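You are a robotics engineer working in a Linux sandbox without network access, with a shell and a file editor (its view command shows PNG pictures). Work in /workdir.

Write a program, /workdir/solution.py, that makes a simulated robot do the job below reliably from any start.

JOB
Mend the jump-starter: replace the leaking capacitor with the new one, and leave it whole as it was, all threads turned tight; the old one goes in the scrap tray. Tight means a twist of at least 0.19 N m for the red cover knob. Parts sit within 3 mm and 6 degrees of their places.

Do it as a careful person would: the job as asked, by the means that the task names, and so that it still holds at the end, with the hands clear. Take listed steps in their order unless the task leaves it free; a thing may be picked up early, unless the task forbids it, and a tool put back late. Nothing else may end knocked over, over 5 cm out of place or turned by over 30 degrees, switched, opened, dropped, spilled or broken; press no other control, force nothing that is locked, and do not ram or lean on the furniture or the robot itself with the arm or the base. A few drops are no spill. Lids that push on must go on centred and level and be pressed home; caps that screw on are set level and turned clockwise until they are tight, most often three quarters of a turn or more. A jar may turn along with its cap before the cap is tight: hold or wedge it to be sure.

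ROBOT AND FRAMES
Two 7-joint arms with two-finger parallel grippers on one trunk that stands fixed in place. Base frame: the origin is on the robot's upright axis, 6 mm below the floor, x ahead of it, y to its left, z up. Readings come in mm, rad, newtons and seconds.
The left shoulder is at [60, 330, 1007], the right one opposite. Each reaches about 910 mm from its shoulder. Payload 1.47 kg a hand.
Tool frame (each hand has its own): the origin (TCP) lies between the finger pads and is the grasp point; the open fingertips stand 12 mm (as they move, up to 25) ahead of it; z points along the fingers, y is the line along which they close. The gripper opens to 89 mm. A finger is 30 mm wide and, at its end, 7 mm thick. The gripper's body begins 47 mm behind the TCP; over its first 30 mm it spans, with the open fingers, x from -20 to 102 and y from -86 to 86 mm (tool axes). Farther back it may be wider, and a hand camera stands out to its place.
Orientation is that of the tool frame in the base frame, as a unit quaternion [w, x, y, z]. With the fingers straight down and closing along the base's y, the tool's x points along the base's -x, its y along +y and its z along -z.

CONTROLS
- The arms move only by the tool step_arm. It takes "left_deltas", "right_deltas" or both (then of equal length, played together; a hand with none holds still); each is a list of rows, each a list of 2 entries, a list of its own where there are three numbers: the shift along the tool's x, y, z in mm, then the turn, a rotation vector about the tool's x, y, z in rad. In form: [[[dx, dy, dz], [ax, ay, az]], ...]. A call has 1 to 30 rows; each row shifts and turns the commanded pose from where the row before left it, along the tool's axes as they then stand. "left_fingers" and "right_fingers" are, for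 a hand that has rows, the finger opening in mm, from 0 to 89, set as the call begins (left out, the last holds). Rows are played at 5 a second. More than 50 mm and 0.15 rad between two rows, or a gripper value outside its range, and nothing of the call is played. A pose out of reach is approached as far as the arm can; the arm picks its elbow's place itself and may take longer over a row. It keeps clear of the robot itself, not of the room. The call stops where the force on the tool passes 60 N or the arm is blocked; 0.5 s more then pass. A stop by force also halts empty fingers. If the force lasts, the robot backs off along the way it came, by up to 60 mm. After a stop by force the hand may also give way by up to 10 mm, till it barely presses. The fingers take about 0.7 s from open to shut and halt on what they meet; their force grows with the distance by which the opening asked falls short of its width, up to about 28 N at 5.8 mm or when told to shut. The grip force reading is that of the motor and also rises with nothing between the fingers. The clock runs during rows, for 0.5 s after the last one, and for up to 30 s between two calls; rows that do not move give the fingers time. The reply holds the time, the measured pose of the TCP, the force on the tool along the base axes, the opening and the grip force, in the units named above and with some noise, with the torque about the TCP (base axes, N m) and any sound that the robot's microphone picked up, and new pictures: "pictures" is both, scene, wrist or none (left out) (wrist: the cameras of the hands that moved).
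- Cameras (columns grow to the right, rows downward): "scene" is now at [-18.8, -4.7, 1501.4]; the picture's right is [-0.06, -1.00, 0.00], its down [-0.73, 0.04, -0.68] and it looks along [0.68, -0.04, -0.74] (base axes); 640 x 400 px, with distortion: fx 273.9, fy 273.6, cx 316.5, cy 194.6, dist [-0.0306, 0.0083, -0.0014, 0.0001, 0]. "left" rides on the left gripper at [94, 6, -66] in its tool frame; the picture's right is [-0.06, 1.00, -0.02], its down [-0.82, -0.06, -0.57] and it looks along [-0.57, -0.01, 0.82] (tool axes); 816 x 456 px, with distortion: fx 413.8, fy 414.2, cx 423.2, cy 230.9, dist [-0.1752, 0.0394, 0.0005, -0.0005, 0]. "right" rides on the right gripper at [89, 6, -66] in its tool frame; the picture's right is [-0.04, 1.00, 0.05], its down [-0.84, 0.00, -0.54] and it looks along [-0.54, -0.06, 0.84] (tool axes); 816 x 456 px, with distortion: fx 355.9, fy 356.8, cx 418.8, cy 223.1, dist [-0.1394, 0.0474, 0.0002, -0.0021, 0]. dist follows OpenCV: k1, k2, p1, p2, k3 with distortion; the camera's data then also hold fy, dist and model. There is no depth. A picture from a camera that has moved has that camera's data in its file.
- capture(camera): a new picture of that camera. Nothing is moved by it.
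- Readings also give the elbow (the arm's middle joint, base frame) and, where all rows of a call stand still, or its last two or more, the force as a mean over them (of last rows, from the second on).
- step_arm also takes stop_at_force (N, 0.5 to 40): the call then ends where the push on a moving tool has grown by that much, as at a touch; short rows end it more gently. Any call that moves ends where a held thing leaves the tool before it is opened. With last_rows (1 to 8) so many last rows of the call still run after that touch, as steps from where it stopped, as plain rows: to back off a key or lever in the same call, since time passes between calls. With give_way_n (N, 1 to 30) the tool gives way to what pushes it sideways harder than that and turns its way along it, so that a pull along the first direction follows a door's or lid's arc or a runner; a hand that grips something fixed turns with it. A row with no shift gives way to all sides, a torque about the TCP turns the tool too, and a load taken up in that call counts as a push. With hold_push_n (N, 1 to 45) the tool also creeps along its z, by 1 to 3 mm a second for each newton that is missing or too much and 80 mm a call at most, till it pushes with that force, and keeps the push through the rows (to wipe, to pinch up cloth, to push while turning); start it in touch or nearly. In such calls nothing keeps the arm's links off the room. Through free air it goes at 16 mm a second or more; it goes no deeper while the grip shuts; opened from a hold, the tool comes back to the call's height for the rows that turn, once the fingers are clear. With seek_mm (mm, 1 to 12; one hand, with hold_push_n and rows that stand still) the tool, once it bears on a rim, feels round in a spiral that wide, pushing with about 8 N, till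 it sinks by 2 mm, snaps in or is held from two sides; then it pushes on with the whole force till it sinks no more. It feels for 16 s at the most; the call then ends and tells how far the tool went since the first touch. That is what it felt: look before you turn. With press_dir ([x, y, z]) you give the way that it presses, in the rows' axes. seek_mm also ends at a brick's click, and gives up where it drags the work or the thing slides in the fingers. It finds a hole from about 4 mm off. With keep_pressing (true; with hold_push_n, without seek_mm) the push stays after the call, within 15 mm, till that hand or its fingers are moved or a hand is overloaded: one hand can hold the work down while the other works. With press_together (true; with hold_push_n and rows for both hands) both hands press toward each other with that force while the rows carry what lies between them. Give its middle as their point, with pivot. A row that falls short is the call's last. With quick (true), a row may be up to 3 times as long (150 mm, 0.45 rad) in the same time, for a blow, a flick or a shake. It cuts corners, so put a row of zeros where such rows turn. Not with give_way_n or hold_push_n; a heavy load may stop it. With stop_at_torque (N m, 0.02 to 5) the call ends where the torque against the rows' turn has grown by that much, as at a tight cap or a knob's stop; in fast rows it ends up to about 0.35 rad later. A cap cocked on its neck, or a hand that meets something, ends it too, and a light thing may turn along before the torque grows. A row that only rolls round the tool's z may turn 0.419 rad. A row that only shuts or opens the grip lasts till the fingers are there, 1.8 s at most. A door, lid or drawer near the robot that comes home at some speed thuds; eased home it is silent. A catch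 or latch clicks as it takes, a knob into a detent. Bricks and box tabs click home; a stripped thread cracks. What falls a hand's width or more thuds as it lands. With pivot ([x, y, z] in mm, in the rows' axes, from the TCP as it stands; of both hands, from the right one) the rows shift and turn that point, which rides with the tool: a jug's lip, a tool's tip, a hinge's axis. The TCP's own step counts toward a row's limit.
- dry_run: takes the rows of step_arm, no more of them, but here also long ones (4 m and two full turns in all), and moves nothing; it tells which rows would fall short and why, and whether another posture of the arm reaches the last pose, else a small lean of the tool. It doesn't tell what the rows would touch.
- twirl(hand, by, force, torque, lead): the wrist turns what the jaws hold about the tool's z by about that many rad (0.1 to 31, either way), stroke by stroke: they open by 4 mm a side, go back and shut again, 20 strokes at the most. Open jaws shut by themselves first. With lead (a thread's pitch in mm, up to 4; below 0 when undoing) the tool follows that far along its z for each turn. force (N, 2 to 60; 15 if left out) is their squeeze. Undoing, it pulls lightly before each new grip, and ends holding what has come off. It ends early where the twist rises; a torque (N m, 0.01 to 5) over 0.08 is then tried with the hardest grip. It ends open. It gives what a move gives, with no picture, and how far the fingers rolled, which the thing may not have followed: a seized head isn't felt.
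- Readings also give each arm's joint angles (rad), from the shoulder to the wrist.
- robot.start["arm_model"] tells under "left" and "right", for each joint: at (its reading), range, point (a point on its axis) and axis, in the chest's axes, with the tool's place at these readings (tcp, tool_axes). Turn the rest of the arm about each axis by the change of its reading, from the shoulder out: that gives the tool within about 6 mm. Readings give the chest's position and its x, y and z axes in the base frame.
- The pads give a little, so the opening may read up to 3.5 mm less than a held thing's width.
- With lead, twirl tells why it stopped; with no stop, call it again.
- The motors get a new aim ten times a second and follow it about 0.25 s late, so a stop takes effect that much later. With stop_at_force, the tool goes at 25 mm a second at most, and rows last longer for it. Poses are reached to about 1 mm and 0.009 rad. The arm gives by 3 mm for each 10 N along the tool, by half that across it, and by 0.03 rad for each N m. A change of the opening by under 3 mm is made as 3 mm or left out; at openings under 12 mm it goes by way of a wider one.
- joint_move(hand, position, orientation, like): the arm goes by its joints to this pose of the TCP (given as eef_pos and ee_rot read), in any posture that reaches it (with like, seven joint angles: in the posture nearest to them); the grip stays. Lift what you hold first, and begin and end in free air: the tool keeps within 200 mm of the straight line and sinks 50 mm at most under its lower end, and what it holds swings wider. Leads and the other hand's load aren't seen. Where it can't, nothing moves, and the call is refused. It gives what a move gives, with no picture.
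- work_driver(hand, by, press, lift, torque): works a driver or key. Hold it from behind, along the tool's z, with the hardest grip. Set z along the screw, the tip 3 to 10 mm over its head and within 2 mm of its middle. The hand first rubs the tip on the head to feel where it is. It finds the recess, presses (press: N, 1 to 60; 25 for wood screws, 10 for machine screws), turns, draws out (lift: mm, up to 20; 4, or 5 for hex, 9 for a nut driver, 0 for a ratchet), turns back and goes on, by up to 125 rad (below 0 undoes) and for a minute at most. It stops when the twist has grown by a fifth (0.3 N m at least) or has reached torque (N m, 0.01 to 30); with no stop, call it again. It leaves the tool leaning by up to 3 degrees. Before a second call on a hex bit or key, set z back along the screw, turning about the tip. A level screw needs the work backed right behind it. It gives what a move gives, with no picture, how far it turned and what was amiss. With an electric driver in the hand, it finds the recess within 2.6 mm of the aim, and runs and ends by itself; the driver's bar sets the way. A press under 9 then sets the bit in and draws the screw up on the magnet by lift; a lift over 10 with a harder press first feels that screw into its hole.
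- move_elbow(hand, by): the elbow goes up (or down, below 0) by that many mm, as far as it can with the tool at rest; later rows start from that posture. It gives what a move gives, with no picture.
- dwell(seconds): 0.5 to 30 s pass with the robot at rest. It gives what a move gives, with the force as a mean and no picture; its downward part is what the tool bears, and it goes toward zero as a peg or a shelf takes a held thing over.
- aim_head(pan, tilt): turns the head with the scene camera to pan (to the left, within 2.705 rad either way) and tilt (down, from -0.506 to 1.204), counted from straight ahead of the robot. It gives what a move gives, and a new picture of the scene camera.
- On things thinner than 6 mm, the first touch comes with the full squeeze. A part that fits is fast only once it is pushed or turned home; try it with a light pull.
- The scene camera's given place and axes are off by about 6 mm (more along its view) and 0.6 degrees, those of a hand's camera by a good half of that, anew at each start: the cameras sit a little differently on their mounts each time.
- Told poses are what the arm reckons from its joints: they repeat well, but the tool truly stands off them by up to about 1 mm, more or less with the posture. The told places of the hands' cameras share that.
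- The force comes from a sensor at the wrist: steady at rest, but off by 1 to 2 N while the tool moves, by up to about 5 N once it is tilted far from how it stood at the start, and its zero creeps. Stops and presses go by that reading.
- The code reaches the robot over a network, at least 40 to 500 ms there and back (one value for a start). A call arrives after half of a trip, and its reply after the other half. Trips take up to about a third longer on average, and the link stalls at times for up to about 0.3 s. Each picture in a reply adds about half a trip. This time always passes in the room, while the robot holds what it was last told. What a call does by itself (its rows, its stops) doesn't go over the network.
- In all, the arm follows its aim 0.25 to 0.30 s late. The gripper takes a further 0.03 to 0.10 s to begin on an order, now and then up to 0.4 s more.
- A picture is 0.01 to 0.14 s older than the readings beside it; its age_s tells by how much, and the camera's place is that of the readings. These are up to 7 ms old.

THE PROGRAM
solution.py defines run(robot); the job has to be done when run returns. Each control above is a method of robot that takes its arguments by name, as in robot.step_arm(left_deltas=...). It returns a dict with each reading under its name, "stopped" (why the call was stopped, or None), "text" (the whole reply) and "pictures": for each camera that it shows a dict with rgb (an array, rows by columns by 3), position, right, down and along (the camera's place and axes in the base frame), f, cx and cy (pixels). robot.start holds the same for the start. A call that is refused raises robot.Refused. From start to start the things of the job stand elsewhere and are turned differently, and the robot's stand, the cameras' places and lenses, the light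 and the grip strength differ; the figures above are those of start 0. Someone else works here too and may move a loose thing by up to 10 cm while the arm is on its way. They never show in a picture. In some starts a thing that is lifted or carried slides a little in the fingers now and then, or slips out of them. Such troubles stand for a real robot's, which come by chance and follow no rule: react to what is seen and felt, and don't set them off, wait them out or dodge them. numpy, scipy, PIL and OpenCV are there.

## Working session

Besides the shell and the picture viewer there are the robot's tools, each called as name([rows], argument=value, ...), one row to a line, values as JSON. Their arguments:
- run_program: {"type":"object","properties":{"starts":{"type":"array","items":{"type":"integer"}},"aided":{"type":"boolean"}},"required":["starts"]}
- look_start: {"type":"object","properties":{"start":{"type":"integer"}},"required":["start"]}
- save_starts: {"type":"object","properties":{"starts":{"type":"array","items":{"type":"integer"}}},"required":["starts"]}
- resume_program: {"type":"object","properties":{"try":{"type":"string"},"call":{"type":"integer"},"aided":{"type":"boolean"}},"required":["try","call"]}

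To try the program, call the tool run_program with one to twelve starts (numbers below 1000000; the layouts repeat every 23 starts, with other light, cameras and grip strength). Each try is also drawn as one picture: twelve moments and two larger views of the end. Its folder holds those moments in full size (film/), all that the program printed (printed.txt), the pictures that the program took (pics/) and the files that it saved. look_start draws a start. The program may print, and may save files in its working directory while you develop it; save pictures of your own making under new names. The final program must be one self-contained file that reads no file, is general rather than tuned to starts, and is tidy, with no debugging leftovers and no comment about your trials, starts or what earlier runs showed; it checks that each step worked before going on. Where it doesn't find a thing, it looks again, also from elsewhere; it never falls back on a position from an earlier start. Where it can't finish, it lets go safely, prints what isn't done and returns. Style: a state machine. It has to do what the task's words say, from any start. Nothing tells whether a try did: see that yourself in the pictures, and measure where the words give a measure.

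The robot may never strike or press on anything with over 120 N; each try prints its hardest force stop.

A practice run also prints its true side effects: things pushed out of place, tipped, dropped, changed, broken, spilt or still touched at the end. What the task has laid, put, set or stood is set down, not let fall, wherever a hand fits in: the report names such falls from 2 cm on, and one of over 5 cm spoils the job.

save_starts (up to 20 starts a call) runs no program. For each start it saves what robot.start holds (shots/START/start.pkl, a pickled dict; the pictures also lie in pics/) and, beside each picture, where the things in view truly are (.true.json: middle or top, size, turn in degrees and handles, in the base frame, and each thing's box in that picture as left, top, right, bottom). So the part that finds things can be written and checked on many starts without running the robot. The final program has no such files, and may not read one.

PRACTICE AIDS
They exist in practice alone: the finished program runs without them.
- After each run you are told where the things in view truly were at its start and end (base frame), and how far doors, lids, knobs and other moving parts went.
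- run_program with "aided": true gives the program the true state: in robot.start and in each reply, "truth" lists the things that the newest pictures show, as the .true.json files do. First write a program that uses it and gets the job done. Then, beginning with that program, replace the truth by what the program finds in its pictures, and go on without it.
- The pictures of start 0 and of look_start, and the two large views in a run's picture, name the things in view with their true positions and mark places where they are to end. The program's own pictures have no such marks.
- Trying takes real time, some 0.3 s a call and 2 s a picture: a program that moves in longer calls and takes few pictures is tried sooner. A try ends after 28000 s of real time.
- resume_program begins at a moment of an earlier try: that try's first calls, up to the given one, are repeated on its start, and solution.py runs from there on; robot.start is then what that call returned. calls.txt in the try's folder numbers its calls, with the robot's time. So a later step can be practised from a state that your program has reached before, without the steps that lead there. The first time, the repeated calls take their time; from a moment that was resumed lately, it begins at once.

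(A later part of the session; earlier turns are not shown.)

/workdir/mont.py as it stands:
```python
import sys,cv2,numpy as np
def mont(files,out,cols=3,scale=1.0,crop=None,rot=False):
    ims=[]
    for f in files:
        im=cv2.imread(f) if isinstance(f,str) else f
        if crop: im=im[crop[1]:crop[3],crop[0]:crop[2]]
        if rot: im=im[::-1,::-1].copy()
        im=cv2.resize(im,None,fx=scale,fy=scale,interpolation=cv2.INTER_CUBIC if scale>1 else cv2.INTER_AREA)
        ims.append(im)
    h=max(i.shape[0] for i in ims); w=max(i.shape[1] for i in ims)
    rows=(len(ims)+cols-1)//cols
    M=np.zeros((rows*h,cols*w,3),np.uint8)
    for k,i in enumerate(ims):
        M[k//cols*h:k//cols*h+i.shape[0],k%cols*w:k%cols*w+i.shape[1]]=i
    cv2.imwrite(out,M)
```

View /tmp/m.png

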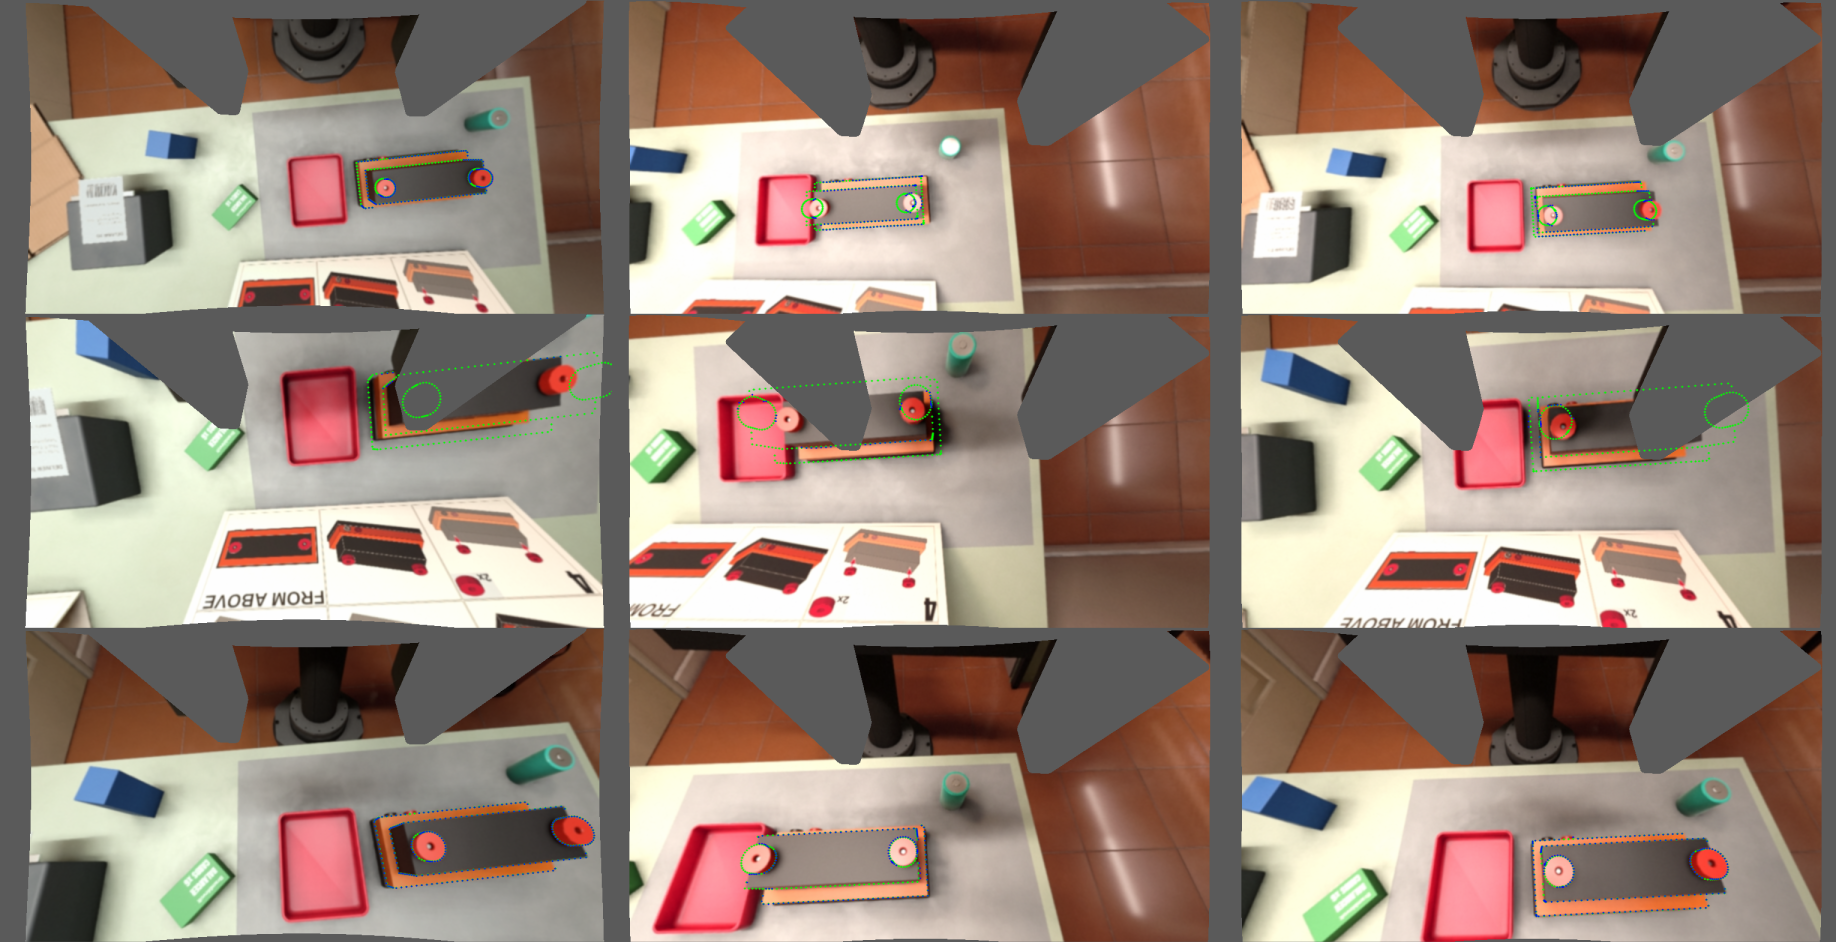

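```bash
cd /workdir && grep -l "survey:" runs/*/printed.txt; ls -d runs/* | wc -l; python3 - <<'EOF'
import glob,sys
sys.path.insert(0,'/workdir')
from mont import mont
fs=[]
for s in range(300,312):
    p=sorted(glob.glob(f'runs/034_start{s}/pics/*_left.png'))
    fs.append(p[-1])
mont(fs,'/tmp/e.png',3,0.75,rot=True)
EOF
```

```text
runs/034_start305/printed.txt
128
```

View /tmp/e.png

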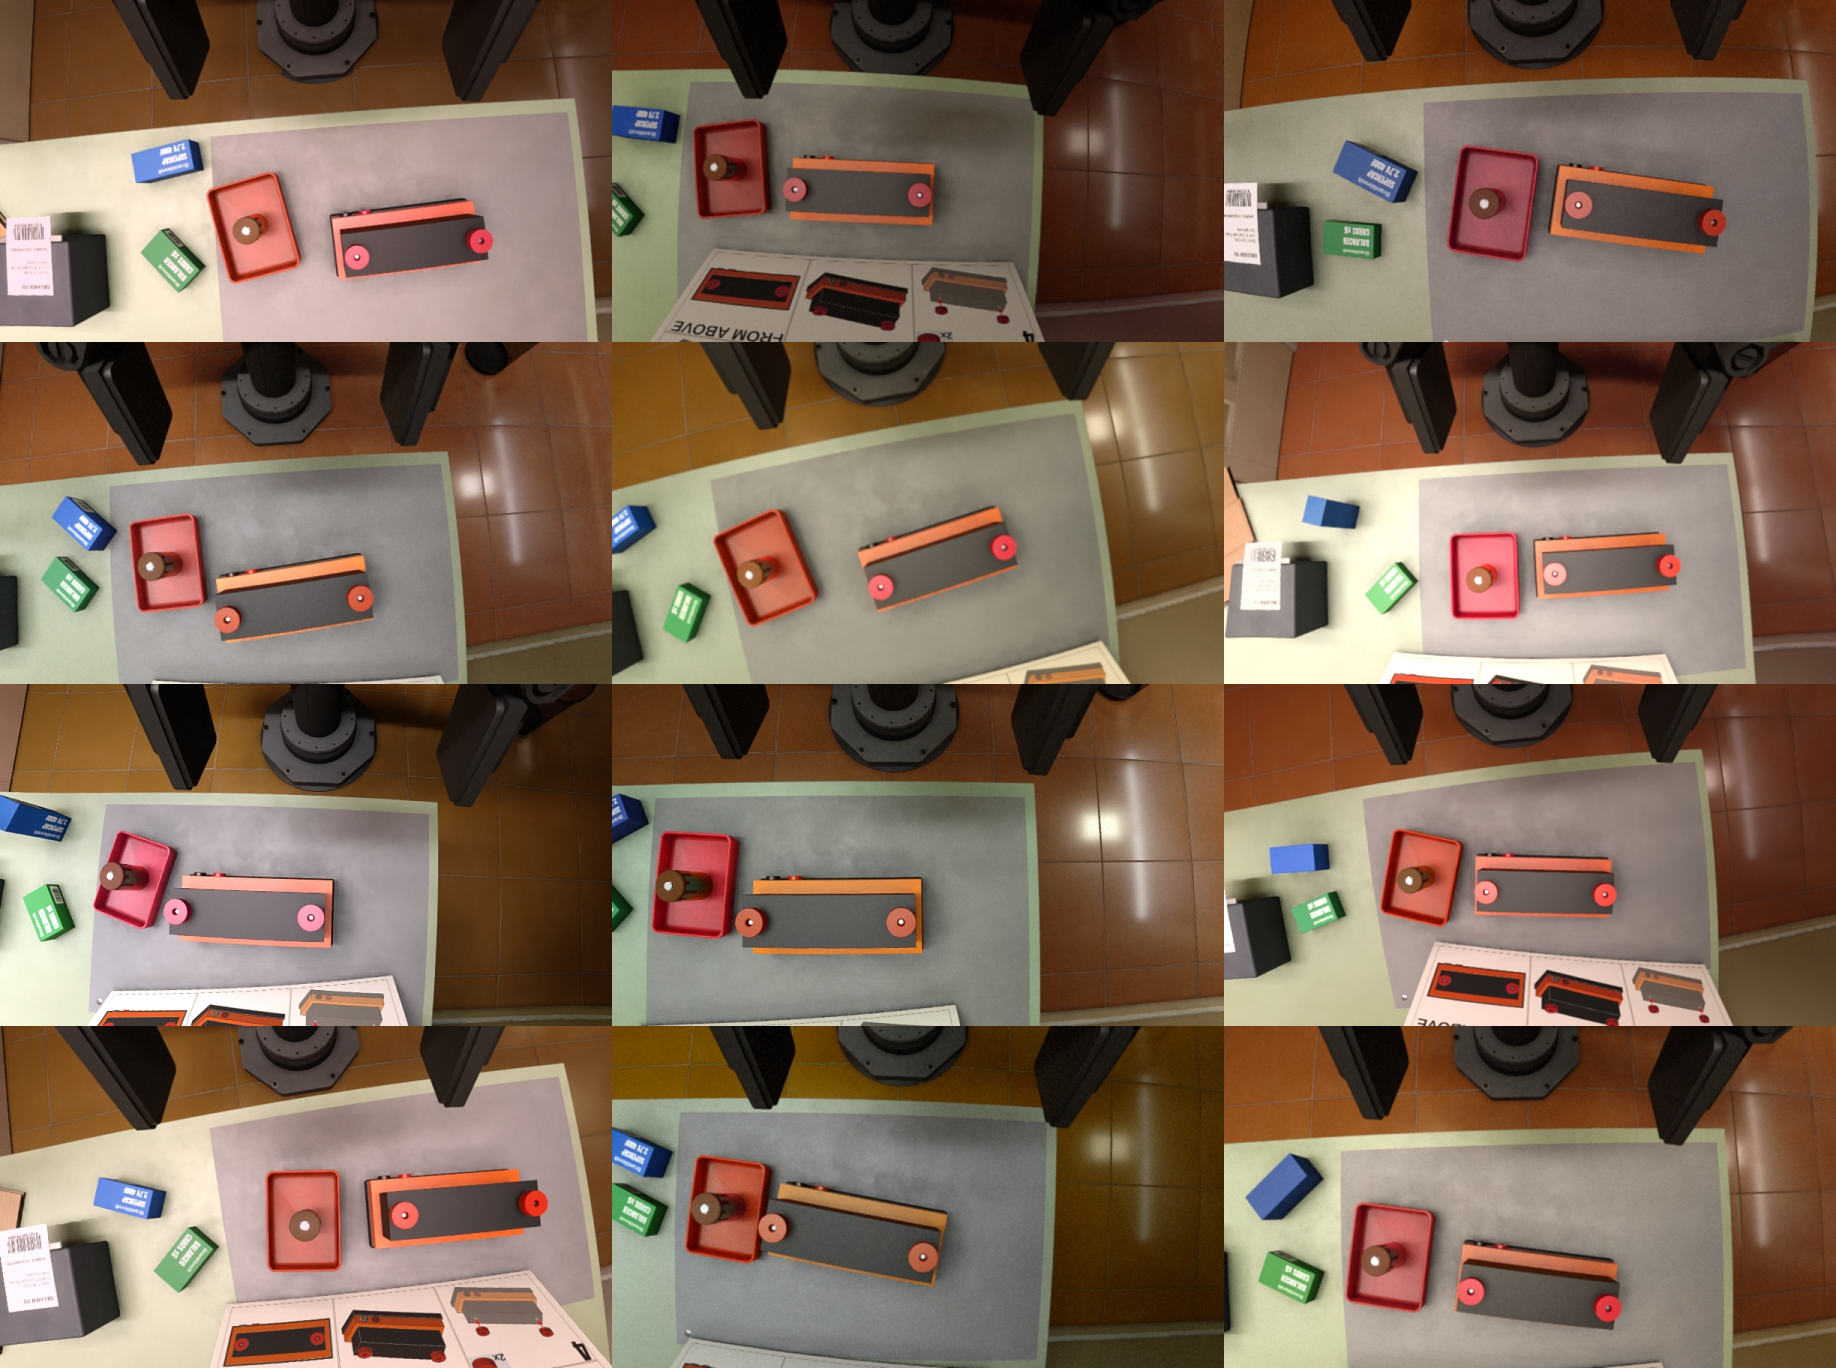

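```bash
cd /workdir && cat > dev/seat.py <<'EOF'
import glob,sys,json,cv2,numpy as np
sys.path.insert(0,'/workdir')
from mont import mont
fs=[]
for d in sys.argv[1:]:
    p=[f for f in sorted(glob.glob(d+'/pics/*.png')) if 'scene' not in f]
    t=[]
    for f in p:
        im=cv2.imread(f).astype(float); b,g,r=im.transpose(2,0,1)
        m=((g-r)/((g+r)/2+10)>0.3)&(b>0.7*g)&(b<1.15*g)
        t.append(m[40:400,250:600].sum())
    t=np.array(t)
    idx=[i for i in range(len(p)) if t[i]>0.45*t.max()]
    k=idx[-1]
    print(d,p[k][-14:],t[k],t.max())
    fs.append(p[k])
mont(fs,'/tmp/e.png',4,0.9,crop=(160,0,680,400))
EOF
python3 dev/seat.py runs/034*
```

```text
runs/034_start300 /401_right.png 1929 4019
runs/034_start301 s/240_left.png 1747 3348
runs/034_start302 s/236_left.png 1949 2671
runs/034_start303 s/250_left.png 14458 14458
runs/034_start304 s/284_left.png 4202 4684
runs/034_start305 s/259_left.png 1852 3349
runs/034_start306 s/271_left.png 5257 8688
runs/034_start307 s/268_left.png 7148 12019
runs/034_start308 s/221_left.png 10389 10389
runs/034_start309 s/227_left.png 10295 10295
runs/034_start310 s/245_left.png 6611 6611
runs/034_start311 s/266_left.png 4530 6363
```

View /tmp/e.png

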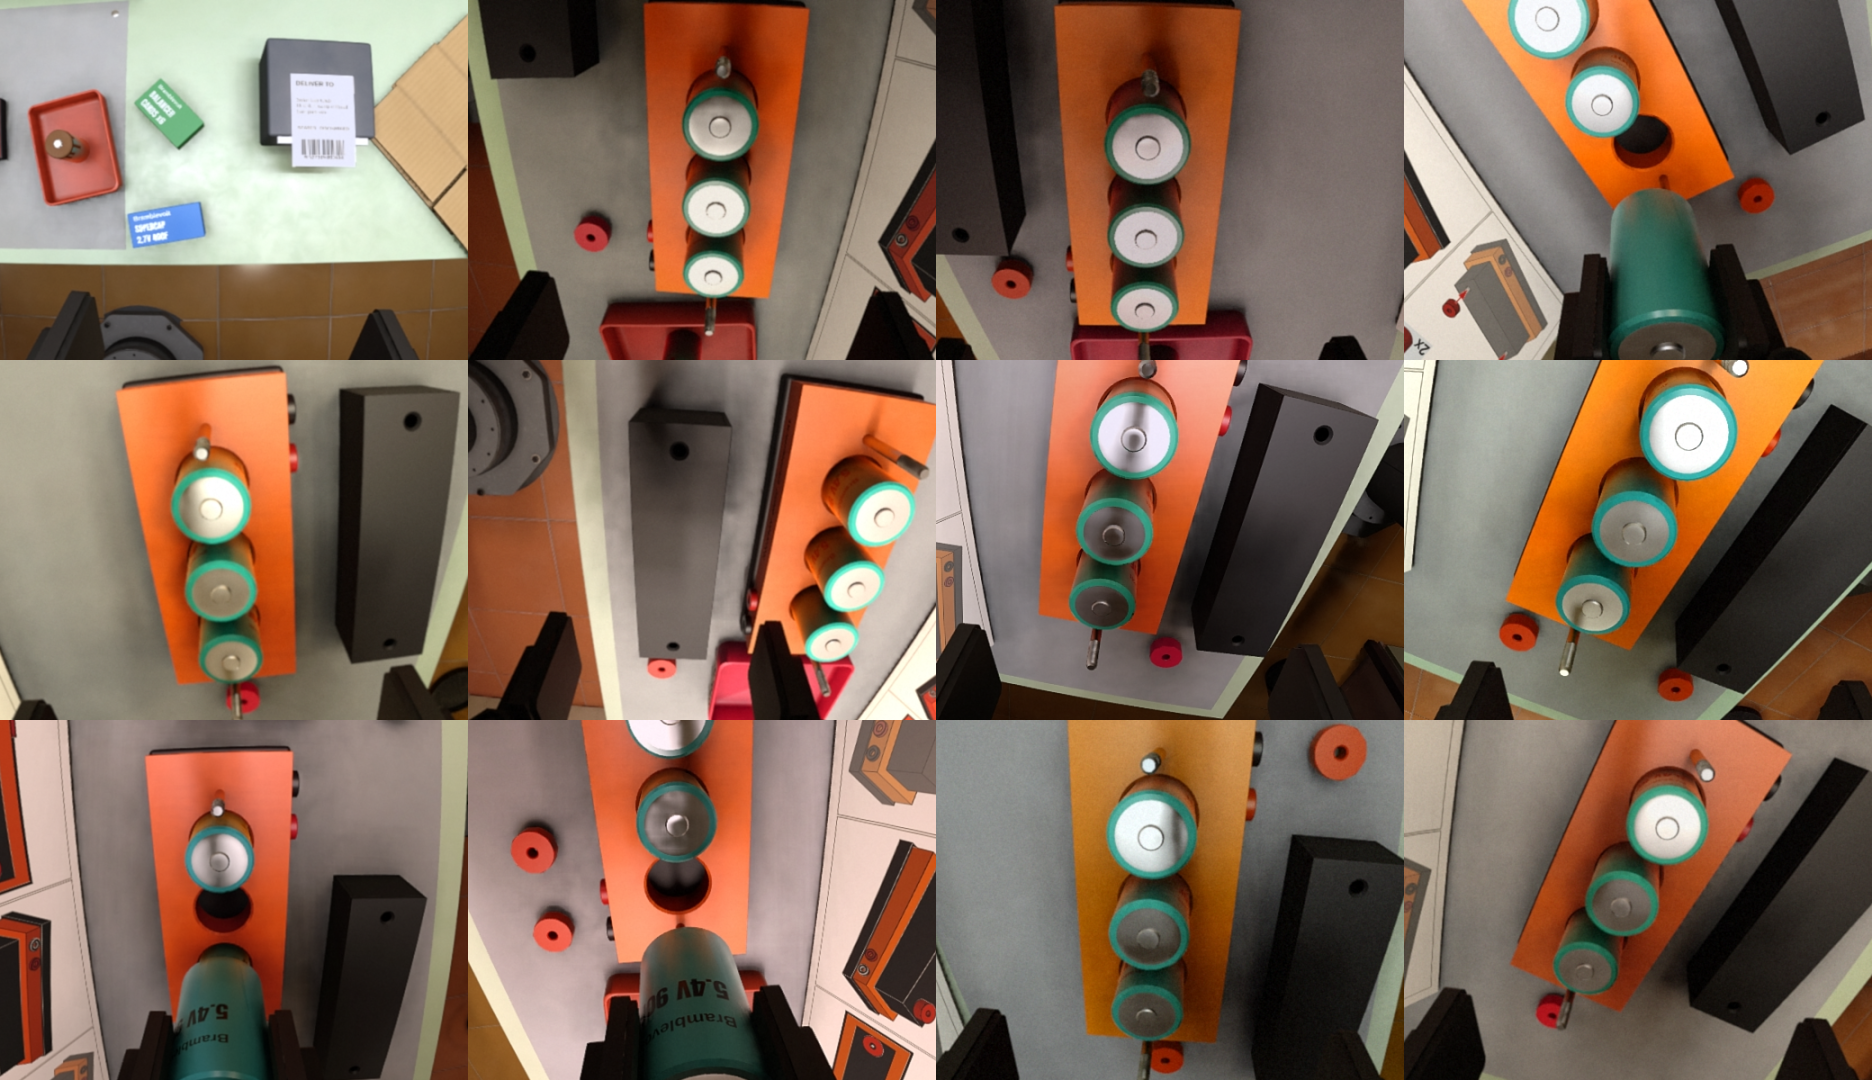

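```bash
cd /workdir && python3 - <<'EOF'
import glob,sys,cv2,numpy as np
sys.path.insert(0,'/workdir')
from mont import mont
fs=[]
for s in (300,303,308,309):
    p=[f for f in sorted(glob.glob(f'runs/034_start{s}/pics/*.png')) if 'scene' not in f]
    t=[]
    for f in p:
        b,g,r=cv2.imread(f).astype(float).transpose(2,0,1)
        m=((g-r)/((g+r)/2+10)>0.25)&(b>0.7*g)&(b<1.25*g)
        t.append(m[300:,360:500].sum())
    k=int(np.argmax(t)); print(p[k+1]); fs.append(p[k+1])
mont(fs,'/tmp/e.png',4,0.7,crop=(160,0,680,400))
EOF
```

```text
runs/034_start300/pics/234_left.png
runs/034_start303/pics/258_left.png
runs/034_start308/pics/229_left.png
runs/034_start309/pics/235_left.png
```

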